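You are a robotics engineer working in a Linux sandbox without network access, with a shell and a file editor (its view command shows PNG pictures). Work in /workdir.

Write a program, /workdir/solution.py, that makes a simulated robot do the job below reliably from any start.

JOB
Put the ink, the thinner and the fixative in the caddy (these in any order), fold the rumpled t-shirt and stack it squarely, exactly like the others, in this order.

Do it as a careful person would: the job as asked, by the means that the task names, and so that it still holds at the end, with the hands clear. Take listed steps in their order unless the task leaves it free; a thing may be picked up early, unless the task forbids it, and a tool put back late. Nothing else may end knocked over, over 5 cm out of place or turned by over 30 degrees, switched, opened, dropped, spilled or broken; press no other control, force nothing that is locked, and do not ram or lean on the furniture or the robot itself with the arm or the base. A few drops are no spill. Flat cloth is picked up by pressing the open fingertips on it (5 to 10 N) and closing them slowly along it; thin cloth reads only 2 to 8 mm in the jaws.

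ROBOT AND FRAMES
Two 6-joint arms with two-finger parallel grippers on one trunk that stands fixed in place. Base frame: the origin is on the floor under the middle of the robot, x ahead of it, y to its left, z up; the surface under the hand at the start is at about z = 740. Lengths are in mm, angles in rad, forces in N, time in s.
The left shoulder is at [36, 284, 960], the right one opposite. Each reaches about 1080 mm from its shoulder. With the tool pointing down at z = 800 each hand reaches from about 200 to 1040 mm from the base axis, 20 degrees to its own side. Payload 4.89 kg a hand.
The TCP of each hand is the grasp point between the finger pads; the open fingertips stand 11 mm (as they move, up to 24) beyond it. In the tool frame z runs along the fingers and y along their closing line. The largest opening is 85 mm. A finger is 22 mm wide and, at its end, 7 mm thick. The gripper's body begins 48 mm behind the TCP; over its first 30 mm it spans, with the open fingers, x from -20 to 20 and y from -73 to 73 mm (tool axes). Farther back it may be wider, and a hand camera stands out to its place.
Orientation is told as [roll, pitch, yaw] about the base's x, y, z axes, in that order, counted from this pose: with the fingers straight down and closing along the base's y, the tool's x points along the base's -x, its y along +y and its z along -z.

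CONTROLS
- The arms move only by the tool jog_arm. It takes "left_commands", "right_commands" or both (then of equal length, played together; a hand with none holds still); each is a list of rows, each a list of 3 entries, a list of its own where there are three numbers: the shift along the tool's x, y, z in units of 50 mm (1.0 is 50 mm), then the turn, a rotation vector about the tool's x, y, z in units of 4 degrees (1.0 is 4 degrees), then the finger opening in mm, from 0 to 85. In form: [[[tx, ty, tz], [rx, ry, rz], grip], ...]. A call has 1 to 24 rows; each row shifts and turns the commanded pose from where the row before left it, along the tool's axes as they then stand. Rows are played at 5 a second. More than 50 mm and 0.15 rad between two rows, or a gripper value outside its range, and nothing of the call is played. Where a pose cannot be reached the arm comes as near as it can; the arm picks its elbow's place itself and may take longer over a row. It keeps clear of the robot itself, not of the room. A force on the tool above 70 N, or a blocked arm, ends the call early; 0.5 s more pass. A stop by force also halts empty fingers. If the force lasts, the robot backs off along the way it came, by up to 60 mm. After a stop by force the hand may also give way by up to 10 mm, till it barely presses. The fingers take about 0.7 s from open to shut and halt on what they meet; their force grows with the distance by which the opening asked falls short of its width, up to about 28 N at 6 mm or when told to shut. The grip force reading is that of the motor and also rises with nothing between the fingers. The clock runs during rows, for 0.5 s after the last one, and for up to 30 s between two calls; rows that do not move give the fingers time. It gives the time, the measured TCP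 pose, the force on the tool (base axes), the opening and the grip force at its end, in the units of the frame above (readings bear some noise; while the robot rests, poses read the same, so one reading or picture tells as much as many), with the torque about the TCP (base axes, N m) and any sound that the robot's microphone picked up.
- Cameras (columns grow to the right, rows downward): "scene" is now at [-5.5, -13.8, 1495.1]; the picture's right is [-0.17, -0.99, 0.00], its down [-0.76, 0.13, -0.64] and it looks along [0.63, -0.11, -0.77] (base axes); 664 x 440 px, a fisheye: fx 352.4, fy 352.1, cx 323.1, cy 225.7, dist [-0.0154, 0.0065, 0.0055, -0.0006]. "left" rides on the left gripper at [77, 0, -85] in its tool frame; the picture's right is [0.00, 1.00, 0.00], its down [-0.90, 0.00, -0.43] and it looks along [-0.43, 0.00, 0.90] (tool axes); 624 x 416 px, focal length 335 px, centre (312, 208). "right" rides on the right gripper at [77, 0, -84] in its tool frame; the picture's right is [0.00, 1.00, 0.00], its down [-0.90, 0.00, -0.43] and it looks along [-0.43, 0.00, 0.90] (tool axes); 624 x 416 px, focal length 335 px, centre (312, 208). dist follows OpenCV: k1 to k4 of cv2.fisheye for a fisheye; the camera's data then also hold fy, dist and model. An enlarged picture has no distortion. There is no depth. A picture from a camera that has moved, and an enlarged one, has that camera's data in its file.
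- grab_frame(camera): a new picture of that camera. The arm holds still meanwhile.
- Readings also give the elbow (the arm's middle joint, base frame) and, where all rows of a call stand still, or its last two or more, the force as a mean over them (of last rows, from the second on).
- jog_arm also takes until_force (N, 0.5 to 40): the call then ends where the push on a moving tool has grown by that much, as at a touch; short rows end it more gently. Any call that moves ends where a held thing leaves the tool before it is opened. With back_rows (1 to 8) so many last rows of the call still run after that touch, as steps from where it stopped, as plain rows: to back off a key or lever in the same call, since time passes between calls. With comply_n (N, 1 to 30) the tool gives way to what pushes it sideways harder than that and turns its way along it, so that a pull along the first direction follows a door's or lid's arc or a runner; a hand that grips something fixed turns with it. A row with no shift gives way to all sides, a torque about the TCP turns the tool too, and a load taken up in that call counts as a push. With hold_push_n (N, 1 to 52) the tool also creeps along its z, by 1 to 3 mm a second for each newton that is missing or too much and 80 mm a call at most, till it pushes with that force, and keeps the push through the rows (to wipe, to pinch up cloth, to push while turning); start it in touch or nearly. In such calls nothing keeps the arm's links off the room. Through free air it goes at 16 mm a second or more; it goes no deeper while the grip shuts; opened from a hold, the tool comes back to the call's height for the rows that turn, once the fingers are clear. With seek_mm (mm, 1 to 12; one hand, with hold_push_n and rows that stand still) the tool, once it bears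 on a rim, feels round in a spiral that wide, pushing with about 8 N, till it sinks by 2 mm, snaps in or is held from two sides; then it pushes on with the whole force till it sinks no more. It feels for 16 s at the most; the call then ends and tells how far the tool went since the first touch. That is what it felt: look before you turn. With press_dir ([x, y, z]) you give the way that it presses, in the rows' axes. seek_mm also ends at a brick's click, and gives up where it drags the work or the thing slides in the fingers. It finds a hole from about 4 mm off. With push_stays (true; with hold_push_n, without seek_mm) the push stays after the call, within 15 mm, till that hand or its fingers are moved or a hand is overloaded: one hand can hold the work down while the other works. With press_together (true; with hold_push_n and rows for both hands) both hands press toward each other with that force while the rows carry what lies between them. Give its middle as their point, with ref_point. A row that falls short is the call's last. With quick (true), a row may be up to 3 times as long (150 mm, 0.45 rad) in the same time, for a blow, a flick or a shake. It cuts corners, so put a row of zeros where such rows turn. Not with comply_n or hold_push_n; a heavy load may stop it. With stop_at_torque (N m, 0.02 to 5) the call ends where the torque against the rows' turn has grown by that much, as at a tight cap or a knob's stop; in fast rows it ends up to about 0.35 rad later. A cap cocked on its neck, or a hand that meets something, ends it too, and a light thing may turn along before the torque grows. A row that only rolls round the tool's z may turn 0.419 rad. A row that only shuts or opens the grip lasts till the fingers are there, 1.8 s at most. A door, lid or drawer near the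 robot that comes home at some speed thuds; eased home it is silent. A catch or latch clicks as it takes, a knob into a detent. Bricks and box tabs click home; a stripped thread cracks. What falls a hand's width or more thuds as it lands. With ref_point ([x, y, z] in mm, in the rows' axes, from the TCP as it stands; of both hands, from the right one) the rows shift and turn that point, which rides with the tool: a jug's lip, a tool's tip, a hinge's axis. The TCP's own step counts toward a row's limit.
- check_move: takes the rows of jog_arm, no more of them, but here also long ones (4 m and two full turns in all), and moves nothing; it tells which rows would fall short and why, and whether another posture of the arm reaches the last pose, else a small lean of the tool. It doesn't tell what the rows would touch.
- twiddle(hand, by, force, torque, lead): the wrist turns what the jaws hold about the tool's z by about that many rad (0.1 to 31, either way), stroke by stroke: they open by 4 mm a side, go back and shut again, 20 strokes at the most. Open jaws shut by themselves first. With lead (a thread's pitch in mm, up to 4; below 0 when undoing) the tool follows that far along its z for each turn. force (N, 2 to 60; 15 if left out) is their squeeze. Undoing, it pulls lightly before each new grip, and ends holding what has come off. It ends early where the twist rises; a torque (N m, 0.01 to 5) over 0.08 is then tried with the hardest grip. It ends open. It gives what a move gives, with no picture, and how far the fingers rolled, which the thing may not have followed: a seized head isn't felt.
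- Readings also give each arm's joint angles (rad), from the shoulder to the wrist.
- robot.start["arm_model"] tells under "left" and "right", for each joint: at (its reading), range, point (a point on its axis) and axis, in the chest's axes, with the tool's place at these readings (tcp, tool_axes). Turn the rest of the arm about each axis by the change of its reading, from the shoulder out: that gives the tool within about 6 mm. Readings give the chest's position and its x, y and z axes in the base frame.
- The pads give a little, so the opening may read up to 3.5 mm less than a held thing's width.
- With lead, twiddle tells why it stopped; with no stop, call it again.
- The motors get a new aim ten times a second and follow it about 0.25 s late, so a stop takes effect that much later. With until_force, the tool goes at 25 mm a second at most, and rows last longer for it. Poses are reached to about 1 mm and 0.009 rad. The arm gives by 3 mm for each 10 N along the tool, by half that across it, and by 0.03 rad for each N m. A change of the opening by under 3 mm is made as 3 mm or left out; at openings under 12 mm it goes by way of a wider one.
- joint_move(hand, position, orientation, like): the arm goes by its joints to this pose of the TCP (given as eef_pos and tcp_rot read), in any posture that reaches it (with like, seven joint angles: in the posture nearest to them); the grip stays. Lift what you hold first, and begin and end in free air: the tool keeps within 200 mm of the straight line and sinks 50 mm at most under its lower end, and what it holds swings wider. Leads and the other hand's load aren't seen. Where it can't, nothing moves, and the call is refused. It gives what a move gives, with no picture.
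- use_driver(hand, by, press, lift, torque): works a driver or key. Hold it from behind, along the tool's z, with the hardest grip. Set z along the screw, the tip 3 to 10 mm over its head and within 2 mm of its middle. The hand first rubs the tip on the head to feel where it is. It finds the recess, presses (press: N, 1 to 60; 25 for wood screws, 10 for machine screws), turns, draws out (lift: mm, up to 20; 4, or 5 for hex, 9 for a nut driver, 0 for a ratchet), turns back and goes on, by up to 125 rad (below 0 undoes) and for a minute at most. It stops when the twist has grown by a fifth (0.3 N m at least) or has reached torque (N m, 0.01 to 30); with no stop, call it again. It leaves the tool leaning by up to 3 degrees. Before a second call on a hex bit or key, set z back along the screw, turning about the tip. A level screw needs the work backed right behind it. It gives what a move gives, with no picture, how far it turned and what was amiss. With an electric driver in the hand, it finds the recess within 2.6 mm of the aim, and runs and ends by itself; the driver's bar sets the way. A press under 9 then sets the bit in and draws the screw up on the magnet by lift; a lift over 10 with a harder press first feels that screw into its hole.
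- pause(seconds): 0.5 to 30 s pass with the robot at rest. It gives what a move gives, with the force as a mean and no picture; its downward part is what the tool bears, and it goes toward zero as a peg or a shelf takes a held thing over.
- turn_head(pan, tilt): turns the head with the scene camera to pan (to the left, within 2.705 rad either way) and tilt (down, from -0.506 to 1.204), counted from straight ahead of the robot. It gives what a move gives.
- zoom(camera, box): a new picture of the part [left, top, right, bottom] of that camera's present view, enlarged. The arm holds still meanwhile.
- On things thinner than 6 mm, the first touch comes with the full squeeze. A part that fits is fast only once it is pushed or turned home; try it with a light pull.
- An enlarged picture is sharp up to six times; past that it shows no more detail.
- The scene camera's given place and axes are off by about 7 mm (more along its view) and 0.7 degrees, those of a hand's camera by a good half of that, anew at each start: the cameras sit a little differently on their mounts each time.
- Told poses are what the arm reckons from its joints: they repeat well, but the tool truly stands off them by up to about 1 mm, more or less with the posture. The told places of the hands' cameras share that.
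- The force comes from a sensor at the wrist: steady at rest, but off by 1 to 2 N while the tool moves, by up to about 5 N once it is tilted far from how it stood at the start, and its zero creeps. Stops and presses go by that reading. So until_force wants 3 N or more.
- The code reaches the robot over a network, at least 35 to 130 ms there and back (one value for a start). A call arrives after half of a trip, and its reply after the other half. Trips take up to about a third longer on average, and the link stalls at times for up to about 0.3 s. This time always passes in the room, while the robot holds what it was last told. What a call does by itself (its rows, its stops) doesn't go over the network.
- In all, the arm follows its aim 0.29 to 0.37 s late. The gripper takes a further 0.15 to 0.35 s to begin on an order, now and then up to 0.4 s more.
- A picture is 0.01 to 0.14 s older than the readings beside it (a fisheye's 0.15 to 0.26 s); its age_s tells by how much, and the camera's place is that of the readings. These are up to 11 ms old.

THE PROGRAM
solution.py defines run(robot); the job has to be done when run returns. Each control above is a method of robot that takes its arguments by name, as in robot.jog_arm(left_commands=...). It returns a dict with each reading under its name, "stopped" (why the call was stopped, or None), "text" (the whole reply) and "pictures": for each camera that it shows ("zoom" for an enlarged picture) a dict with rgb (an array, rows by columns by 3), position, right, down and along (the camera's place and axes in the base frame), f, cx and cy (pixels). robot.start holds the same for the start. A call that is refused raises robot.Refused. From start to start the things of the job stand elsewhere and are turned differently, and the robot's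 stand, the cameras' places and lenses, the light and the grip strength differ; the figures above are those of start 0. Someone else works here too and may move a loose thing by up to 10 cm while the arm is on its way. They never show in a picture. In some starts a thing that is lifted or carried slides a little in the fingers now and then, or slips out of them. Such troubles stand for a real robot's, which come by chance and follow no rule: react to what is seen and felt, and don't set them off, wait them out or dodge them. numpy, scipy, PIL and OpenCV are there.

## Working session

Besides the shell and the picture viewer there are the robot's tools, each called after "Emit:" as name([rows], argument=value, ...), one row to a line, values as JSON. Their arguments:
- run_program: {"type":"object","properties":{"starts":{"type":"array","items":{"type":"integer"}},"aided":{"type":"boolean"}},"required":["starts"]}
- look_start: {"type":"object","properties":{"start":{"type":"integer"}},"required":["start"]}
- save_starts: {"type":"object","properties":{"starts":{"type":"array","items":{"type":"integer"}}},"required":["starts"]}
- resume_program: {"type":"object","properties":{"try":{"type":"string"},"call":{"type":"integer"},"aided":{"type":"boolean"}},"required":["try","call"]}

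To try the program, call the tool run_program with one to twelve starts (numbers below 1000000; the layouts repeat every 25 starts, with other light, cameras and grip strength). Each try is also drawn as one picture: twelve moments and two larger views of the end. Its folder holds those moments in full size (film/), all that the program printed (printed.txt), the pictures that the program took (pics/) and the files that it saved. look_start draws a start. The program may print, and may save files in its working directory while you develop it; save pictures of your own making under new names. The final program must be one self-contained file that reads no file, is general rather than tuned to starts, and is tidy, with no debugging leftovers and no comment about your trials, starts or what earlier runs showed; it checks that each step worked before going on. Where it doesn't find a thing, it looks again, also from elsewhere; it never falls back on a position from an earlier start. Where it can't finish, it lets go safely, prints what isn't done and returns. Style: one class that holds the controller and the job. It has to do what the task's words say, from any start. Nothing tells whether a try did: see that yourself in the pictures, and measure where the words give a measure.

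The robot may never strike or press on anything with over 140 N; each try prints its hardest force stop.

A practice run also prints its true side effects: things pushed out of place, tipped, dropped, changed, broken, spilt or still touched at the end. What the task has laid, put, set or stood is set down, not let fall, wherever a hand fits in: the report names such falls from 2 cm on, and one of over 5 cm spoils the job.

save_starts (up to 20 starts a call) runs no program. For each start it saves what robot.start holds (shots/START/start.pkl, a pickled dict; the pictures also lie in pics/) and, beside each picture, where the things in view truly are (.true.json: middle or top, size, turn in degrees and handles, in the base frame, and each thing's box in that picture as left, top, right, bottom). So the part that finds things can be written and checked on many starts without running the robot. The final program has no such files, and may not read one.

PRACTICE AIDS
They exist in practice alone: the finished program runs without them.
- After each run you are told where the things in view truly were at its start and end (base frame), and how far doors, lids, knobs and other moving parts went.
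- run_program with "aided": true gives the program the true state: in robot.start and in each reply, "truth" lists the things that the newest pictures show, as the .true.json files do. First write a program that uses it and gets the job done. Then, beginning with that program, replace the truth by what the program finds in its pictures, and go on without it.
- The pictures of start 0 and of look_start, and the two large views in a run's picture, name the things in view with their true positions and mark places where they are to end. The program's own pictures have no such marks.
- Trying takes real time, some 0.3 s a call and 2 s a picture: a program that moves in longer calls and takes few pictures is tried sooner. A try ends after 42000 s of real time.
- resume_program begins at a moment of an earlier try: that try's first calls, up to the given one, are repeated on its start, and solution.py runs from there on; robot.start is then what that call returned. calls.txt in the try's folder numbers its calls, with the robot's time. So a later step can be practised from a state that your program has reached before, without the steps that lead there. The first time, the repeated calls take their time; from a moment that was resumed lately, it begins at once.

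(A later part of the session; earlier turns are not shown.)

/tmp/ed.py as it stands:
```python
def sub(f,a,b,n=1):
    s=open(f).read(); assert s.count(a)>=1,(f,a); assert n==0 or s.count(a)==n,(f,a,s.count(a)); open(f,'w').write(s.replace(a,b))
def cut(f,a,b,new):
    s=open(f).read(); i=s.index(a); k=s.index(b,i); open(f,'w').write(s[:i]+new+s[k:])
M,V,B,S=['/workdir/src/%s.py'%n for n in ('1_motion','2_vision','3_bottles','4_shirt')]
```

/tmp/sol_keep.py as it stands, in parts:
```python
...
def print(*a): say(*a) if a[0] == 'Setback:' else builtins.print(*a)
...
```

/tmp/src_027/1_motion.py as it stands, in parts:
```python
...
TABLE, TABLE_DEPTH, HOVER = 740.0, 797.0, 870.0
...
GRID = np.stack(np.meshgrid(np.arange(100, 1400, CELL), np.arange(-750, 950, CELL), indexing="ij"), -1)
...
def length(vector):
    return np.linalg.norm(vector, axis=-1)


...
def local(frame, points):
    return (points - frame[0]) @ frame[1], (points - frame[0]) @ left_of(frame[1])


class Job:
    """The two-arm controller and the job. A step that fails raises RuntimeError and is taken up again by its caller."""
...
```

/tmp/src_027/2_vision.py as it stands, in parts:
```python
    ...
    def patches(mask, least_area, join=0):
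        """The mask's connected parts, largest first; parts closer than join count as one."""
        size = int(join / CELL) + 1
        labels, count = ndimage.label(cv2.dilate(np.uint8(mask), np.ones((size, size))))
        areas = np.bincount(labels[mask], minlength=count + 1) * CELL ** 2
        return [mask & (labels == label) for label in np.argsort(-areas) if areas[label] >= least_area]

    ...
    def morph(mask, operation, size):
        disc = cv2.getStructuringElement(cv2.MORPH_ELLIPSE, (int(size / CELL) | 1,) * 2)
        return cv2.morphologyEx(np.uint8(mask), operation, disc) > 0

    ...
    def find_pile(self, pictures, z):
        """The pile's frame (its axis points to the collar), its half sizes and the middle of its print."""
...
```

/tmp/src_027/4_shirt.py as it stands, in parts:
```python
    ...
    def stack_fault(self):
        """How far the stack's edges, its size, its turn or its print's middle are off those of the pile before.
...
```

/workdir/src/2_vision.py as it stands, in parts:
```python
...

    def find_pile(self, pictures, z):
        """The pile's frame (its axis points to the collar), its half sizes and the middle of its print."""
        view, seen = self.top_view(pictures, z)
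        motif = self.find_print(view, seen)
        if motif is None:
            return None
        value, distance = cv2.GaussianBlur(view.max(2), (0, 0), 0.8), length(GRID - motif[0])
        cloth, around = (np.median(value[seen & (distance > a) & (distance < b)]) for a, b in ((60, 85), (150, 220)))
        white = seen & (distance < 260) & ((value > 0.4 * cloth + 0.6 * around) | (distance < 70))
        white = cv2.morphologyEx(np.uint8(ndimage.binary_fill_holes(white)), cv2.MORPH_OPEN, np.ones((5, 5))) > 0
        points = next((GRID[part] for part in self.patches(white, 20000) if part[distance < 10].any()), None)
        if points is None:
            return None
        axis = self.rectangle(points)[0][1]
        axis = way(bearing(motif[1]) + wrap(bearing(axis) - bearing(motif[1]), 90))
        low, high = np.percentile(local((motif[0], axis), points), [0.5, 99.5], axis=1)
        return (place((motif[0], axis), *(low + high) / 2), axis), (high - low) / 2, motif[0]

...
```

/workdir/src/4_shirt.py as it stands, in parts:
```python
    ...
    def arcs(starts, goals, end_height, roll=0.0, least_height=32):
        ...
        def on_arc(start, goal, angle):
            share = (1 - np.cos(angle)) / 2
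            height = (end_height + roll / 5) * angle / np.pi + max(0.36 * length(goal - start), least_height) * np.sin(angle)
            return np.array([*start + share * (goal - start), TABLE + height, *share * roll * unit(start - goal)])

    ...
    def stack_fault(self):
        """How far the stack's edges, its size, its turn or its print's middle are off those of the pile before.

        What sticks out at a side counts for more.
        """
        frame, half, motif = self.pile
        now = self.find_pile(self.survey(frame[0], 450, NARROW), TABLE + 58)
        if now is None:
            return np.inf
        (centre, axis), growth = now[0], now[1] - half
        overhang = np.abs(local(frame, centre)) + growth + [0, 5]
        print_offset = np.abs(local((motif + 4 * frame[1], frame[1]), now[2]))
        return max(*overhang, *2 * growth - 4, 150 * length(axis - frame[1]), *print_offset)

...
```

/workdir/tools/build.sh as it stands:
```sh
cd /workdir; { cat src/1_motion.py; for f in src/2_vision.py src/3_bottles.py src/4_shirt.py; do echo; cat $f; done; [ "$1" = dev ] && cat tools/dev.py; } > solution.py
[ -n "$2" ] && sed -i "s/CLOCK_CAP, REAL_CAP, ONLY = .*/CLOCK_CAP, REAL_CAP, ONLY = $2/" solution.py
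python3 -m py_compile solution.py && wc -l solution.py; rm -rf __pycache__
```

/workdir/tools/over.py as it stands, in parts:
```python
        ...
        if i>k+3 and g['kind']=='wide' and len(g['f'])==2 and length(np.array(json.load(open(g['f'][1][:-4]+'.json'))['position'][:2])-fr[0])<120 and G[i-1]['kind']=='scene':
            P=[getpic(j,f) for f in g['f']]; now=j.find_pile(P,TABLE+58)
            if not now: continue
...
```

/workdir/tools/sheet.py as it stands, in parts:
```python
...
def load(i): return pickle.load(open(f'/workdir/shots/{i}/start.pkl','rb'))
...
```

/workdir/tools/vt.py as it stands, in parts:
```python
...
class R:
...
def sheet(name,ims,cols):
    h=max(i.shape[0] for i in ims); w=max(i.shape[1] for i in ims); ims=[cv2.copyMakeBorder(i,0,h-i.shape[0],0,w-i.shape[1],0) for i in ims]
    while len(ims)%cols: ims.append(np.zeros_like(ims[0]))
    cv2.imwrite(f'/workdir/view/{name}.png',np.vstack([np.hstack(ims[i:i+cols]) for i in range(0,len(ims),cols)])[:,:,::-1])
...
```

View /workdir/view/b.png

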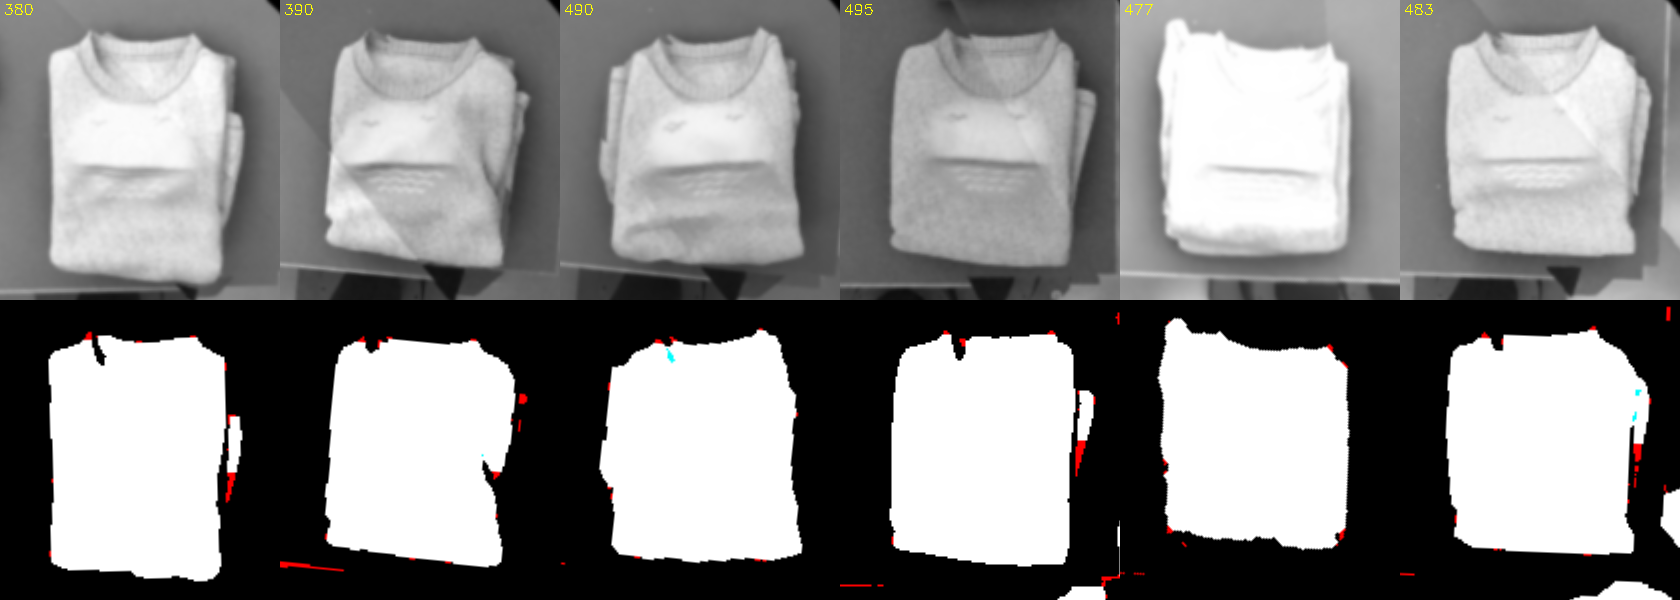

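```bash
cd /workdir && cat > /tmp/e3.py <<'EOF'
exec(open('/tmp/ed.py').read())
sub(V,'''    def find_pile(self, pictures, z):
        """The pile's frame (its axis points to the collar), its half sizes and the middle of its print."""
''','''    def find_pile(self, pictures, z, join=0):
        """The pile's frame (its axis points to the collar), its half sizes and the middle of its print.

        Cloth that only a shadow narrower than join parts from it counts with it.
        """
''')
sub(V,'self.patches(white, 20000) if','self.patches(white, 20000, join) if')
sub(S,'NARROW), TABLE + 58)','NARROW), TABLE + 58, join=12)')
EOF
python3 /tmp/e3.py && diff -r /tmp/src_027 src; cat > /tmp/m3.py <<'EOF'
exec(open('/workdir/tools/vt.py').read())
import pickle
D=sum([pickle.load(open(f'/tmp/{o}.pk','rb')) for o in('s1','s2')],[]); j=Job(R(load(0)))
for d in D:
    j.pile=d['pile']; fr,half,_=j.pile; j.survey=lambda *a:d['P']; txt=''
    for join in (0,12):
        now=j.find_pile(d['P'],TABLE+58,join); c=np.array(local(fr,now[0][0])); gr=now[1]-half
        txt+=' | collar %3.0f fold %3.0f left %3.0f right %3.0f'%(gr[0]+c[0],gr[0]-c[0],gr[1]+c[1],gr[1]-c[1])
    print(d['run'][-3:],txt,'| fault %.1f'%j.stack_fault(),flush=True)
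EOF
python3 /tmp/m3.py
```

```text
diff -r /tmp/src_027/2_vision.py src/2_vision.py
137,138c137,141
<     def find_pile(self, pictures, z):
<         """The pile's frame (its axis points to the collar), its half sizes and the middle of its print."""
---
>     def find_pile(self, pictures, z, join=0):
>         """The pile's frame (its axis points to the collar), its half sizes and the middle of its print.
> 
>         Cloth that only a shadow narrower than join parts from it counts with it.
>         """
147c150
<         points = next((GRID[part] for part in self.patches(white, 20000) if part[distance < 10].any()), None)
---
>         points = next((GRID[part] for part in self.patches(white, 20000, join) if part[distance < 10].any()), None)
diff -r /tmp/src_027/4_shirt.py src/4_shirt.py
673c673
<         now = self.find_pile(self.survey(frame[0], 450, NARROW), TABLE + 58)
---
>         now = self.find_pile(self.survey(frame[0], 450, NARROW), TABLE + 58, join=12)
377  | collar   5 fold  -0 left  19 right  11 | collar   5 fold  -0 left  19 right  11 | fault 25.9
380  | collar   3 fold  20 left   1 right  -5 | collar   3 fold  20 left   1 right   8 | fault 20.3
386  | collar  -2 fold  14 left   6 right  -4 | collar  -2 fold  14 left   6 right  -4 | fault 14.0
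390  | collar   5 fold   5 left   3 right   0 | collar   5 fold   5 left   3 right   0 | fault 19.3
396  | collar   6 fold  -1 left   1 right  15 | collar   6 fold  -1 left   1 right  15 | fault 20.2
398  | collar   4 fold  10 left  -4 right   9 | collar   4 fold  10 left  -4 right   9 | fault 14.4
405  | collar   4 fold  24 left  -2 right   6 | collar   4 fold  24 left  -2 right   6 | fault 24.0
421  | collar  13 fold -16 left  -4 right   8 | collar  13 fold -16 left  -4 right   8 | fault 13.5
446  | collar   4 fold   1 left  10 right   2 | collar   4 fold   1 left  10 right   2 | fault 14.9
452  | collar  -8 fold  22 left   5 right   7 | collar  -8 fold  22 left   5 right   7 | fault 41.1
488  | collar  -1 fold  11 left   6 right   3 | collar  -1 fold  11 left   6 right   3 | fault 11.4
489  | collar   6 fold  -6 left   4 right  -4 | collar   6 fold  -6 left   4 right  -4 | fault 12.7
490  | collar   5 fold   6 left   7 right   6 | collar   5 fold   6 left   7 right   6 | fault 12.2
491  | collar   6 fold   8 left  -4 right   4 | collar   6 fold   8 left  -4 right   4 | fault 9.9
492  | collar   1 fold  13 left   4 right  -5 | collar   1 fold  13 left   4 right  -5 | fault 13.0
493  | collar   7 fold  12 left   0 right   2 | collar   7 fold  15 left 130 right   3 | fault 134.6
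494  | collar  17 fold   6 left  16 right  -6 | collar  17 fold   6 left  16 right  -6 | fault 21.0
494  | collar  14 fold   4 left  -2 right  -0 | collar  14 fold   4 left  -2 right  -0 | fault 14.0
495  | collar  10 fold   8 left  -1 right   2 | collar  10 fold   8 left  -1 right  19 | fault 23.6
496  | collar   4 fold  -3 left   8 right  -2 | collar   4 fold  -3 left   8 right  -2 | fault 13.5
497  | collar   8 fold  -0 left   6 right  -2 | collar   8 fold  -0 left   6 right  -2 | fault 11.0
498  | collar  13 fold  -5 left   9 right  14 | collar  13 fold  -5 left   9 right  14 | fault 18.9
502  | collar  -1 fold   2 left   3 right  -3 | collar  -1 fold   2 left   3 right  -3 | fault 8.5
307  | collar   1 fold  10 left  10 right  15 | collar   1 fold  10 left  10 right  15 | fault 21.3
310  | collar   9 fold  -0 left  10 right  -0 | collar   9 fold  -0 left  10 right  -0 | fault 15.4
311  | collar   1 fold   3 left   1 right  -9 | collar   1 fold   3 left   1 right  -9 | fault 5.8
322  | collar  -6 fold   7 left   0 right   1 | collar  -6 fold   7 left   0 right   1 | fault 17.6
330  | collar  -4 fold   5 left   1 right -10 | collar  -1 fold   5 left   1 right -10 | fault 6.2
336  | collar  14 fold  -6 left   6 right  -4 | collar  14 fold  -6 left   6 right  -4 | fault 14.4
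346  | collar   9 fold   4 left   8 right  26 | collar   9 fold   4 left   8 right  26 | fault 30.6
348  | collar   3 fold   2 left  -3 right  10 | collar   3 fold   2 left  -3 right  10 | fault 14.8
355  | collar  -2 fold  16 left  28 right -16 | collar  -2 fold  16 left  28 right -16 | fault 33.0
355  | collar  -6 fold  12 left  -8 right  23 | collar  -6 fold  12 left  -8 right  23 | fault 27.8
371  | collar  10 fold  -1 left   5 right  22 | collar  10 fold  -1 left   5 right  22 | fault 27.0
475  | collar   1 fold  13 left   7 right  -8 | collar   1 fold  13 left   7 right  -8 | fault 12.6
476  | collar   1 fold   8 left  12 right -10 | collar   1 fold   8 left  12 right -10 | fault 17.0
477  | collar   6 fold -17 left  14 right  -1 | collar   6 fold -17 left  14 right  -1 | fault 18.8
478  | collar   0 fold  -4 left   0 right  -0 | collar   0 fold  -4 left   0 right  -0 | fault 8.3
479  | collar  11 fold   0 left   4 right   1 | collar  11 fold   0 left   4 right   1 | fault 11.6
480  | collar   1 fold   4 left   2 right  -3 | collar   1 fold   4 left   2 right  -3 | fault 6.6
481  | collar   2 fold   2 left   4 right  -2 | collar   2 fold   2 left   4 right  -2 | fault 9.0
482  | collar  -1 fold  13 left   7 right   0 | collar  -1 fold  13 left   7 right   0 | fault 13.5
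483  | collar  12 fold  -3 left   5 right  15 | collar  12 fold  -3 left   5 right  15 | fault 19.8
484  | collar   5 fold   7 left   9 right  -9 | collar   5 fold   7 left   9 right  -9 | fault 13.8
485  | collar  10 fold  -4 left  13 right  -8 | collar  10 fold  -4 left  13 right  -8 | fault 18.2
486  | collar  -0 fold  -1 left  -4 right   5 | collar  -0 fold  -1 left  -4 right   5 | fault 9.9
```

```bash
cd /workdir && cp /tmp/src_027/*.py src/ && cat > /tmp/e4.py <<'EOF'
exec(open('/tmp/ed.py').read())
sub(V,'''    def find_pile(self, pictures, z):
        """The pile's frame (its axis points to the collar), its half sizes and the middle of its print."""
''','''    def find_pile(self, pictures, z, margin=0):
        """The pile's frame (its axis points to the collar), its half sizes and the middle of its print.

        White patches that lie wholly within a margin of it count with it: a shadow may part off what sticks out.
        """
''')
sub(V,'''        points = next((GRID[part] for part in self.patches(white, 20000) if part[distance < 10].any()), None)
        if points is None:
            return None
''','''        top = next((part for part in self.patches(white, 20000) if part[distance < 10].any()), None)
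        if top is None:
            return None
        beside = self.morph(top, cv2.MORPH_DILATE, 2 * margin)
        points = GRID[np.any([part for part in self.patches(white, 100) if beside[part].all()], axis=0)]
''')
sub(S,'NARROW), TABLE + 58)','NARROW), TABLE + 58, margin=45)')
sub(S,'''            height = (end_height + roll / 5) * angle / np.pi + max(0.36 * length(goal - start), least_height) * np.sin(angle)
''','''            rise = max(0.36 * length(goal - start), least_height)
            height = (end_height + roll / 5) * angle / np.pi + rise * np.sin(angle)
''')
EOF
python3 /tmp/e4.py && diff -r /tmp/src_027 src; sed -i 's/for join in (0,12)/for join in (0,45)/' /tmp/m3.py; python3 /tmp/m3.py | awk '{s=($4!=$13||$6!=$15||$8!=$17||$10!=$19); if (s) print "CHANGED",$0; else printf "%s:%s ",$1,$NF} END{print ""}'
cat > /tmp/m4.py <<'EOF'
exec(open('/workdir/tools/vt.py').read())
import pickle
D=sum([pickle.load(open(f'/tmp/{o}.pk','rb')) for o in('s1','s2')],[]); j=Job(R(load(0)))
print('largest change in the pile as measured before stacking:',max(np.abs(np.hstack([*(n:=j.find_pile(d['before'],777))[0],n[1],n[2]])-np.hstack([*d['pile'][0],d['pile'][1],d['pile'][2]])).max() for d in D))
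EOF
python3 /tmp/m4.py
```

```text
diff -r /tmp/src_027/2_vision.py src/2_vision.py
137,138c137,141
<     def find_pile(self, pictures, z):
<         """The pile's frame (its axis points to the collar), its half sizes and the middle of its print."""
---
>     def find_pile(self, pictures, z, margin=0):
>         """The pile's frame (its axis points to the collar), its half sizes and the middle of its print.
> 
>         White patches that lie wholly within a margin of it count with it: a shadow may part off what sticks out.
>         """
147,148c150,151
<         points = next((GRID[part] for part in self.patches(white, 20000) if part[distance < 10].any()), None)
<         if points is None:
---
>         top = next((part for part in self.patches(white, 20000) if part[distance < 10].any()), None)
>         if top is None:
149a153,154
>         beside = self.morph(top, cv2.MORPH_DILATE, 2 * margin)
>         points = GRID[np.any([part for part in self.patches(white, 100) if beside[part].all()], axis=0)]
diff -r /tmp/src_027/4_shirt.py src/4_shirt.py
30c30,31
<             height = (end_height + roll / 5) * angle / np.pi + max(0.36 * length(goal - start), least_height) * np.sin(angle)
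---
>             rise = max(0.36 * length(goal - start), least_height)
>             height = (end_height + roll / 5) * angle / np.pi + rise * np.sin(angle)
673c674
<         now = self.find_pile(self.survey(frame[0], 450, NARROW), TABLE + 58)
---
>         now = self.find_pile(self.survey(frame[0], 450, NARROW), TABLE + 58, margin=45)
377:25.9 CHANGED 380  | collar   3 fold  20 left   1 right  -5 | collar   3 fold  20 left   1 right   8 | fault 20.3
386:14.0 390:19.3 396:20.2 398:14.4 405:24.0 421:13.5 446:14.9 452:41.1 488:11.4 489:12.7 490:12.2 491:9.9 492:13.0 493:15.3 494:21.0 494:14.0 CHANGED 495  | collar  10 fold   8 left  -1 right   2 | collar  10 fold   8 left  -1 right  19 | fault 23.6
496:13.5 497:11.0 498:18.9 502:8.5 307:21.3 310:15.4 311:5.8 322:17.6 CHANGED 330  | collar  -4 fold   5 left   1 right -10 | collar  -1 fold   5 left   1 right -10 | fault 6.2
336:14.4 346:30.6 348:14.8 355:33.0 355:27.8 371:27.0 475:12.6 476:17.0 477:18.8 478:8.3 479:11.6 480:6.6 481:9.0 482:13.5 483:19.8 484:13.8 485:18.2 486:9.9 
largest change in the pile as measured before stacking: 0.0
```

```bash
cd /workdir && bash tools/build.sh && cp solution.py runs/sol_028.py && rm -rf /tmp/src_028 && cp -r src /tmp/src_028 && ls -d runs/*start{487,499,500,501,503,504,505,506,507,508,511,527} 2>/dev/null | wc -l; OMP_NUM_THREADS=1 python3 tools/sim.py 12 2>&1 | tail -1 | cut -c1-120
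```

```text
1548 solution.py
0
12 done ones 2 calls 140 pics 43 clock 291.0 held 84 gap 48 lean 30 cpu 14 lay1 (array([774., 197.]), -30) lay2 (array([
```

Emit:
run_program(starts=[487,499,500,501,503,504,505,506,507,508,511,527])

```text
start 487: the program ran to its end; ended at 333 s after 182 calls; force stops 0; side effects: none; picture: runs/028_start487/film.png
truly, at the start (base frame, mm): ink middle [639.0, -24.0, 777.0], turned 120.0 degrees; paint caddy top [664.0, -178.0, 744.0], turned -83.0 degrees; thinner middle [627.0, 100.0, 777.0], turned -102.0 degrees; fixative middle [521.0, 51.0, 777.0], turned -59.0 degrees; painted t-shirt middle [805.0, -41.0, 772.0], its own corners (two of the hem, then the upper outer ends) [[735.0, -77.0, 741.0], [797.0, -40.0, 741.0], [890.0, -111.0, 741.0], [724.0, 7.0, 741.0]], the middle of its top edge [890.0, -27.0, 745.0], 21% lying open; caddy middle [664.0, -178.0, 757.0], turned -83.0 degrees
truly, at the end (base frame, mm): ink middle [672.0, -224.0, 781.0], turned 122.0 degrees; paint caddy top [664.0, -178.0, 744.0], turned -83.0 degrees; thinner middle [661.0, -124.0, 781.0], turned -105.0 degrees; fixative middle [666.0, -177.0, 781.0], turned -44.0 degrees; painted t-shirt middle [336.0, -154.0, 797.0], its own corners (two of the hem, then the upper outer ends) [[418.0, -110.0, 784.0], [433.0, -193.0, 787.0], [353.0, -113.0, 812.0], [358.0, -188.0, 797.0]], the middle of its top edge [454.0, -163.0, 783.0], 27% lying open; folded white t-shirt middle [353.0, -160.0, 771.0], turned -89.0 degrees

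start 499: the program ran to its end; ended at 336 s after 182 calls; force stops 0; side effects: none; picture: runs/028_start499/film.png
truly, at the start (base frame, mm): ink middle [609.0, -2.0, 777.0], turned 27.0 degrees; paint caddy top [589.0, -155.0, 744.0], turned -83.0 degrees; thinner middle [428.0, 110.0, 777.0], turned 37.0 degrees; fixative middle [490.0, 56.0, 777.0], turned -159.0 degrees; painted t-shirt middle [828.0, -156.0, 772.0], its own corners (two of the hem, then the upper outer ends) [[749.0, -150.0, 741.0], [822.0, -152.0, 741.0], [864.0, -261.0, 741.0], [784.0, -72.0, 741.0]], the middle of its top edge [908.0, -190.0, 745.0], 20% lying open; caddy middle [589.0, -155.0, 757.0], turned -83.0 degrees; folded white t-shirt middle [343.0, -136.0, 771.0], turned -86.0 degrees; folded white t-shirt middle [355.0, -130.0, 750.0], turned -89.0 degrees
truly, at the end (base frame, mm): ink middle [593.0, -202.0, 781.0], turned 27.0 degrees; paint caddy top [589.0, -155.0, 744.0], turned -83.0 degrees; thinner middle [581.0, -103.0, 781.0], turned 38.0 degrees; fixative middle [587.0, -152.0, 781.0], turned -160.0 degrees; painted t-shirt middle [323.0, -137.0, 796.0], its own corners (two of the hem, then the upper outer ends) [[389.0, -122.0, 801.0], [395.0, -167.0, 788.0], [344.0, -86.0, 806.0], [359.0, -164.0, 795.0]], the middle of its top edge [448.0, -124.0, 783.0], 27% lying open

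start 500: the program ran to its end; ended at 337 s after 179 calls; force stops 0; side effects: none; picture: runs/028_start500/film.png
truly, at the start (base frame, mm): ink middle [442.0, 17.0, 777.0], turned -4.0 degrees; paint caddy top [640.0, -65.0, 744.0], turned -90.0 degrees; thinner middle [560.0, -52.0, 777.0], turned 120.0 degrees; fixative middle [455.0, 106.0, 777.0], turned 37.0 degrees; painted t-shirt middle [839.0, -41.0, 772.0], its own corners (two of the hem, then the upper outer ends) [[765.0, -13.0, 741.0], [835.0, -34.0, 741.0], [845.0, -151.0, 741.0], [820.0, 52.0, 741.0]], the middle of its top edge [907.0, -95.0, 745.0], 21% lying open; folded white t-shirt middle [384.0, -141.0, 771.0], turned -88.0 degrees; folded white t-shirt middle [394.0, -137.0, 750.0], turned -91.0 degrees; caddy middle [640.0, -65.0, 757.0], turned -90.0 degrees
truly, at the end (base frame, mm): ink middle [638.0, -62.0, 781.0], turned -4.0 degrees; paint caddy top [640.0, -65.0, 744.0], turned -90.0 degrees; thinner middle [640.0, -114.0, 781.0], turned 166.0 degrees; fixative middle [640.0, -12.0, 781.0], turned 37.0 degrees; painted t-shirt middle [376.0, -140.0, 796.0], its own corners (two of the hem, then the upper outer ends) [[453.0, -66.0, 786.0], [455.0, -177.0, 783.0], [392.0, -87.0, 811.0], [406.0, -185.0, 807.0]], the middle of its top edge [500.0, -148.0, 782.0], 28% lying open

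start 501: the program ran to its end; ended at 421 s after 213 calls; force stops 0; side effects: none; picture: runs/028_start501/film.png
truly, at the start (base frame, mm): ink middle [388.0, 90.0, 777.0], turned -57.0 degrees; paint caddy top [572.0, -72.0, 744.0], turned -100.0 degrees; thinner middle [455.0, 101.0, 777.0], turned -138.0 degrees; fixative middle [677.0, 97.0, 777.0], turned -46.0 degrees; painted t-shirt middle [788.0, -96.0, 772.0], its own corners (two of the hem, then the upper outer ends) [[709.0, -99.0, 741.0], [782.0, -92.0, 741.0], [836.0, -195.0, 741.0], [735.0, -18.0, 741.0]], the middle of its top edge [871.0, -120.0, 745.0], 21% lying open; caddy middle [572.0, -72.0, 757.0], turned -100.0 degrees; folded white t-shirt middle [350.0, -118.0, 771.0], turned -88.0 degrees; folded white t-shirt middle [360.0, -112.0, 750.0], turned -90.0 degrees
truly, at the end (base frame, mm): ink middle [581.0, -22.0, 781.0], turned -52.0 degrees; paint caddy top [572.0, -72.0, 744.0], turned -100.0 degrees; thinner middle [571.0, -73.0, 781.0], turned -95.0 degrees; fixative middle [563.0, -121.0, 781.0], turned -47.0 degrees; painted t-shirt middle [351.0, -116.0, 796.0], its own corners (two of the hem, then the upper outer ends) [[463.0, -57.0, 785.0], [437.0, -165.0, 794.0], [378.0, -78.0, 799.0], [385.0, -154.0, 794.0]], the middle of its top edge [462.0, -110.0, 783.0], 26% lying open

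start 503: the program ran to its end; ended at 364 s after 196 calls; force stops 0; side effects: none; picture: runs/028_start503/film.png
truly, at the start (base frame, mm): ink middle [571.0, 30.0, 777.0], turned -72.0 degrees; paint caddy top [619.0, -221.0, 744.0], turned -104.0 degrees; thinner middle [668.0, 99.0, 777.0], turned 52.0 degrees; fixative middle [712.0, -48.0, 777.0], turned -167.0 degrees; painted t-shirt middle [895.0, -152.0, 772.0], its own corners (two of the hem, then the upper outer ends) [[822.0, -184.0, 741.0], [887.0, -151.0, 741.0], [976.0, -227.0, 741.0], [816.0, -100.0, 741.0]], the middle of its top edge [981.0, -143.0, 745.0], 20% lying open; caddy middle [619.0, -221.0, 757.0], turned -104.0 degrees; folded white t-shirt middle [389.0, -192.0, 771.0], turned -91.0 degrees; folded white t-shirt middle [399.0, -190.0, 750.0], turned -94.0 degrees
truly, at the end (base frame, mm): ink middle [632.0, -174.0, 781.0], turned -84.0 degrees; paint caddy top [619.0, -221.0, 744.0], turned -104.0 degrees; thinner middle [622.0, -221.0, 781.0], turned 51.0 degrees; fixative middle [608.0, -270.0, 781.0], turned -168.0 degrees; painted t-shirt middle [381.0, -185.0, 796.0], its own corners (two of the hem, then the upper outer ends) [[468.0, -181.0, 797.0], [479.0, -211.0, 797.0], [397.0, -139.0, 802.0], [396.0, -227.0, 805.0]], the middle of its top edge [490.0, -194.0, 783.0], 25% lying open; folded white t-shirt middle [389.0, -192.0, 771.0], turned -91.0 degrees; folded white t-shirt middle [399.0, -190.0, 750.0], turned -94.0 degrees
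Setback at 50 s: the bottle slipped out.

start 504: the program ran to its end; ended at 325 s after 179 calls; force stops 0; side effects: none; picture: runs/028_start504/film.png
truly, at the start (base frame, mm): ink middle [530.0, 29.0, 777.0], turned -180.0 degrees; paint caddy top [572.0, -100.0, 744.0], turned -114.0 degrees; thinner middle [681.0, 31.0, 777.0], turned -38.0 degrees; fixative middle [508.0, 90.0, 777.0], turned -139.0 degrees; painted t-shirt middle [857.0, -85.0, 772.0], its own corners (two of the hem, then the upper outer ends) [[778.0, -89.0, 741.0], [850.0, -81.0, 741.0], [906.0, -184.0, 741.0], [803.0, -7.0, 741.0]], the middle of its top edge [941.0, -108.0, 745.0], 21% lying open; caddy middle [572.0, -100.0, 757.0], turned -114.0 degrees; folded white t-shirt middle [350.0, -141.0, 771.0], turned -90.0 degrees; folded white t-shirt middle [360.0, -138.0, 750.0], turned -92.0 degrees
truly, at the end (base frame, mm): ink middle [551.0, -148.0, 781.0], turned 150.0 degrees; paint caddy top [572.0, -100.0, 744.0], turned -114.0 degrees; thinner middle [571.0, -105.0, 781.0], turned -36.0 degrees; fixative middle [591.0, -56.0, 781.0], turned -140.0 degrees; painted t-shirt middle [330.0, -143.0, 798.0], its own corners (two of the hem, then the upper outer ends) [[423.0, -120.0, 785.0], [399.0, -184.0, 792.0], [343.0, -104.0, 805.0], [348.0, -186.0, 803.0]], the middle of its top edge [447.0, -137.0, 783.0], 25% lying open

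start 505: the program ran to its end; ended at 353 s after 181 calls; force stops 0; side effects: none; picture: runs/028_start505/film.png
truly, at the start (base frame, mm): ink middle [717.0, 174.0, 777.0], turned -96.0 degrees; paint caddy top [518.0, 150.0, 744.0], turned -156.0 degrees; thinner middle [662.0, 119.0, 777.0], turned -97.0 degrees; fixative middle [629.0, -90.0, 777.0], turned 145.0 degrees; painted t-shirt middle [833.0, -3.0, 772.0], its own corners (two of the hem, then the upper outer ends) [[756.0, -20.0, 741.0], [826.0, -1.0, 741.0], [898.0, -93.0, 741.0], [767.0, 64.0, 741.0]], the middle of its top edge [920.0, -12.0, 745.0], 20% lying open; caddy middle [518.0, 150.0, 757.0], turned -156.0 degrees; folded white t-shirt middle [409.0, -93.0, 771.0], turned -92.0 degrees; folded white t-shirt middle [419.0, -92.0, 750.0], turned -95.0 degrees
truly, at the end (base frame, mm): ink middle [499.0, 120.0, 780.0], turned -73.0 degrees; paint caddy top [518.0, 150.0, 744.0], turned -156.0 degrees; thinner middle [470.0, 126.0, 782.0], turned -97.0 degrees; fixative middle [563.0, 166.0, 781.0], turned 145.0 degrees; painted t-shirt middle [400.0, -91.0, 797.0], its own corners (two of the hem, then the upper outer ends) [[493.0, -73.0, 791.0], [481.0, -129.0, 788.0], [428.0, -55.0, 805.0], [411.0, -138.0, 797.0]], the middle of its top edge [517.0, -91.0, 783.0], 26% lying open

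start 506: the program ran to its end; ended at 336 s after 181 calls; force stops 0; side effects: none; picture: runs/028_start506/film.png
truly, at the start (base frame, mm): ink middle [744.0, 202.0, 777.0], turned 30.0 degrees; paint caddy top [610.0, -57.0, 744.0], turned -110.0 degrees; thinner middle [440.0, 124.0, 777.0], turned -155.0 degrees; fixative middle [592.0, 133.0, 777.0], turned -118.0 degrees; painted t-shirt middle [788.0, -60.0, 772.0], its own corners (two of the hem, then the upper outer ends) [[710.0, -76.0, 741.0], [780.0, -58.0, 741.0], [851.0, -151.0, 741.0], [722.0, 8.0, 741.0]], the middle of its top edge [874.0, -71.0, 745.0], 21% lying open; caddy middle [610.0, -57.0, 757.0], turned -110.0 degrees; folded white t-shirt middle [353.0, -70.0, 771.0], turned -88.0 degrees; folded white t-shirt middle [363.0, -65.0, 750.0], turned -91.0 degrees
truly, at the end (base frame, mm): ink middle [629.0, -11.0, 781.0], turned 29.0 degrees; paint caddy top [610.0, -57.0, 744.0], turned -110.0 degrees; thinner middle [610.0, -57.0, 781.0], turned -155.0 degrees; fixative middle [594.0, -105.0, 781.0], turned -117.0 degrees; painted t-shirt middle [338.0, -65.0, 797.0], its own corners (two of the hem, then the upper outer ends) [[415.0, -44.0, 803.0], [440.0, -92.0, 797.0], [369.0, -28.0, 808.0], [356.0, -106.0, 790.0]], the middle of its top edge [457.0, -67.0, 783.0], 25% lying open

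start 507: the program ran to its end; ended at 585 s after 305 calls; force stops 0; side effects: none; picture: runs/028_start507/film.png
truly, at the start (base frame, mm): ink middle [862.0, -173.0, 777.0], turned -167.0 degrees; paint caddy top [801.0, -431.0, 744.0], turned -66.0 degrees; thinner middle [674.0, -201.0, 777.0], turned -98.0 degrees; fixative middle [741.0, -113.0, 777.0], turned 41.0 degrees; painted t-shirt middle [973.0, -375.0, 772.0], its own corners (two of the hem, then the upper outer ends) [[894.0, -373.0, 741.0], [966.0, -371.0, 741.0], [1013.0, -478.0, 741.0], [925.0, -294.0, 741.0]], the middle of its top edge [1054.0, -405.0, 745.0], 20% lying open; folded white t-shirt middle [492.0, -386.0, 771.0], turned -87.0 degrees; folded white t-shirt middle [502.0, -381.0, 750.0], turned -90.0 degrees; caddy middle [801.0, -431.0, 757.0], turned -66.0 degrees
truly, at the end (base frame, mm): ink middle [817.0, -478.0, 781.0], turned -167.0 degrees; paint caddy top [801.0, -431.0, 744.0], turned -66.0 degrees; thinner middle [797.0, -432.0, 781.0], turned -98.0 degrees; fixative middle [775.0, -384.0, 781.0], turned 41.0 degrees; painted t-shirt middle [478.0, -386.0, 796.0], its own corners (two of the hem, then the upper outer ends) [[569.0, -351.0, 786.0], [566.0, -421.0, 785.0], [514.0, -332.0, 811.0], [532.0, -417.0, 804.0]], the middle of its top edge [599.0, -391.0, 783.0], 27% lying open; folded white t-shirt middle [492.0, -386.0, 771.0], turned -87.0 degrees; folded white t-shirt middle [502.0, -381.0, 750.0], turned -90.0 degrees
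Setback at 280 s: the strip is not as wide as the pile.

start 508: the program ran to its end; ended at 341 s after 179 calls; force stops 0; side effects: none; picture: runs/028_start508/film.png
truly, at the start (base frame, mm): ink middle [437.0, 66.0, 777.0], turned 26.0 degrees; paint caddy top [659.0, -94.0, 744.0], turned -54.0 degrees; thinner middle [535.0, 146.0, 777.0], turned 22.0 degrees; fixative middle [639.0, 29.0, 777.0], turned 144.0 degrees; painted t-shirt middle [886.0, 31.0, 772.0], its own corners (two of the hem, then the upper outer ends) [[808.0, 44.0, 741.0], [880.0, 36.0, 741.0], [912.0, -77.0, 741.0], [850.0, 118.0, 741.0]], the middle of its top edge [962.0, -10.0, 745.0], 20% lying open; caddy middle [659.0, -94.0, 757.0], turned -54.0 degrees
truly, at the end (base frame, mm): ink middle [629.0, -52.0, 781.0], turned 24.0 degrees; paint caddy top [659.0, -94.0, 744.0], turned -54.0 degrees; thinner middle [659.0, -93.0, 781.0], turned 22.0 degrees; fixative middle [686.0, -132.0, 781.0], turned 144.0 degrees; painted t-shirt middle [381.0, -119.0, 798.0], its own corners (two of the hem, then the upper outer ends) [[452.0, -75.0, 792.0], [451.0, -146.0, 798.0], [400.0, -67.0, 806.0], [413.0, -148.0, 806.0]], the middle of its top edge [506.0, -115.0, 783.0], 27% lying open

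start 511: the program ran to its end; ended at 787 s after 403 calls; force stops 0; side effects: none; picture: runs/028_start511/film.png
truly, at the start (base frame, mm): ink middle [348.0, 46.0, 777.0], turned -155.0 degrees; paint caddy top [590.0, 128.0, 744.0], turned -38.0 degrees; thinner middle [402.0, 96.0, 777.0], turned 166.0 degrees; fixative middle [436.0, 5.0, 777.0], turned -1.0 degrees; painted t-shirt middle [816.0, -136.0, 772.0], its own corners (two of the hem, then the upper outer ends) [[739.0, -118.0, 741.0], [811.0, -130.0, 741.0], [836.0, -244.0, 741.0], [785.0, -47.0, 741.0]], the middle of its top edge [891.0, -181.0, 745.0], 21% lying open; caddy middle [590.0, 128.0, 757.0], turned -38.0 degrees; folded white t-shirt middle [387.0, -160.0, 771.0], turned -91.0 degrees; folded white t-shirt middle [397.0, -158.0, 750.0], turned -94.0 degrees
truly, at the end (base frame, mm): ink middle [554.0, 166.0, 781.0], turned -156.0 degrees; paint caddy top [590.0, 128.0, 744.0], turned -38.0 degrees; thinner middle [640.0, 97.0, 781.0], turned -136.0 degrees; fixative middle [595.0, 133.0, 781.0], turned 13.0 degrees; painted t-shirt middle [377.0, -166.0, 796.0], its own corners (two of the hem, then the upper outer ends) [[462.0, -106.0, 785.0], [448.0, -200.0, 788.0], [422.0, -128.0, 792.0], [397.0, -197.0, 797.0]], the middle of its top edge [495.0, -160.0, 783.0], 27% lying open; folded white t-shirt middle [387.0, -160.0, 771.0], turned -91.0 degrees
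Setback at 242 s: the first side is rolled up.
Setback at 301 s: no room for the hands.
Setback at 387 s: no room for the hands.
Setback at 453 s: an arm would meet the other or the wall.

start 527: the program ran to its end; ended at 1066 s after 530 calls; force stops 0; side effects: none; picture: runs/028_start527/film.png
truly, at the start (base frame, mm): ink middle [734.0, 31.0, 777.0], turned -128.0 degrees; paint caddy top [726.0, -193.0, 744.0], turned 44.0 degrees; thinner middle [661.0, -76.0, 777.0], turned -64.0 degrees; fixative middle [847.0, -31.0, 777.0], turned -96.0 degrees; painted t-shirt middle [867.0, -319.0, 772.0], its own corners (two of the hem, then the upper outer ends) [[802.0, -273.0, 741.0], [864.0, -311.0, 741.0], [844.0, -427.0, 741.0], [871.0, -224.0, 741.0]], the middle of its top edge [918.0, -388.0, 745.0], 20% lying open; folded white t-shirt middle [515.0, 27.0, 771.0], turned -132.0 degrees; folded white t-shirt middle [527.0, 23.0, 750.0], turned -135.0 degrees; caddy middle [726.0, -193.0, 757.0], turned 44.0 degrees
truly, at the end (base frame, mm): ink middle [762.0, -158.0, 781.0], turned -129.0 degrees; paint caddy top [726.0, -193.0, 744.0], turned 43.0 degrees; thinner middle [690.0, -229.0, 781.0], turned -34.0 degrees; fixative middle [726.0, -192.0, 781.0], turned -89.0 degrees; painted t-shirt middle [836.0, 168.0, 746.0], its own corners (two of the hem, then the upper outer ends) [[837.0, -60.0, 758.0], [1040.0, 139.0, 757.0], [855.0, 442.0, 747.0], [691.0, 1.0, 749.0]], the middle of its top edge [682.0, 257.0, 742.0], 79% lying open
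Setback at 664 s: the collar is off the middle.
Setback at 760 s: no room for the hands.
Setback at 837 s: the cloth slipped out.
Not done: the t-shirt is not neatly folded and stacked (out of time).
```

```bash
cd /workdir && cmp solution.py runs/028_start527/solution.py && echo "solution.py is the version that was run"; sed -i 's/now=j.find_pile(P,TABLE+58)/now=j.find_pile(P,TABLE+58,45)/' tools/over.py; export OMP_NUM_THREADS=1; (timeout 70 python3 tools/over.py o1 $(cd runs; ls -d 028_* | head -6) > /tmp/h1.txt 2>&1 & timeout 70 python3 tools/over.py o2 $(cd runs; ls -d 028_* | tail -6) > /tmp/h2.txt 2>&1; wait); cat /tmp/h1.txt /tmp/h2.txt; python3 - <<'EOF'
exec(open('/workdir/tools/vt.py').read())
import pickle
sheet('a',[cv2.resize(i,None,fx=1.4,fy=1.4,interpolation=cv2.INTER_CUBIC) for i in sum([pickle.load(open(f'/tmp/{o}.pk','rb')) for o in('o1','o2')],[])],5)
EOF
```

```text
solution.py is the version that was run
028_start487 t321 half [102.  87.] over collar 5 fold 9 left 8 right -3 growth [13.  4.] turn -2.6 print [1. 4.]
028_start499 t325 half [103.  87.] over collar 4 fold 13 left 1 right -2 growth [17. -0.] turn 0.1 print [5. 9.]
028_start500 t326 half [105.  88.] over collar 13 fold 1 left 8 right -1 growth [14.  6.] turn -1.7 print [12. -6.]
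028_start501 t410 half [105.  87.] over collar 8 fold -9 left 12 right -1 growth [-1. 11.] turn -0.3 print [ 9. 11.]
028_start503 t353 half [105.  87.] over collar 0 fold -7 left 6 right -5 growth [-6.  0.] turn 2.1 print [6. 2.]
028_start504 t315 half [104.  85.] over collar -6 fold 10 left -2 right -2 growth [ 4. -4.] turn -0.0 print [-2. 13.]
028_start505 t342 half [105.  87.] over collar 4 fold 1 left 1 right -3 growth [ 5. -1.] turn 0.4 print [5. 9.]
028_start506 t324 half [104.  87.] over collar 2 fold 4 left 3 right -0 growth [6. 2.] turn 0.7 print [7. 4.]
028_start507 t576 half [103.  87.] over collar 3 fold 2 left -1 right 5 growth [5. 4.] turn 0.9 print [3. 5.]
028_start508 t330 half [105.  88.] over collar 7 fold 10 left 7 right -7 growth [16.  0.] turn 4.1 print [ 8. -2.]
028_start511 t776 half [105.  88.] over collar 8 fold 3 left -2 right 9 growth [10.  7.] turn 2.1 print [  7. -11.]
028_start527 t427 half [105.  91.] over collar 4 fold 4 left 27 right 11 growth [ 7. 38.] turn 1.7 print [ 7. -0.]
```

```bash
cd /workdir && cmp solution.py runs/sol_028.py && echo "solution.py identical to batch 028's version"; wc -l solution.py; ls -la view/a.png; ls runs | tail -20
```

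```text
solution.py identical to batch 028's version
1548 solution.py
-rw-r--r-- 1 agent agent 2599404 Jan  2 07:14 view/a.png
028_start505
028_start506
028_start507
028_start508
028_start511
028_start527
sol_011.py
sol_014.py
sol_016.py
sol_017.py
sol_018.py
sol_019.py
sol_020.py
sol_021.py
sol_022.py
sol_023.py
sol_024.py
sol_025.py
sol_027.py
sol_028.py
```

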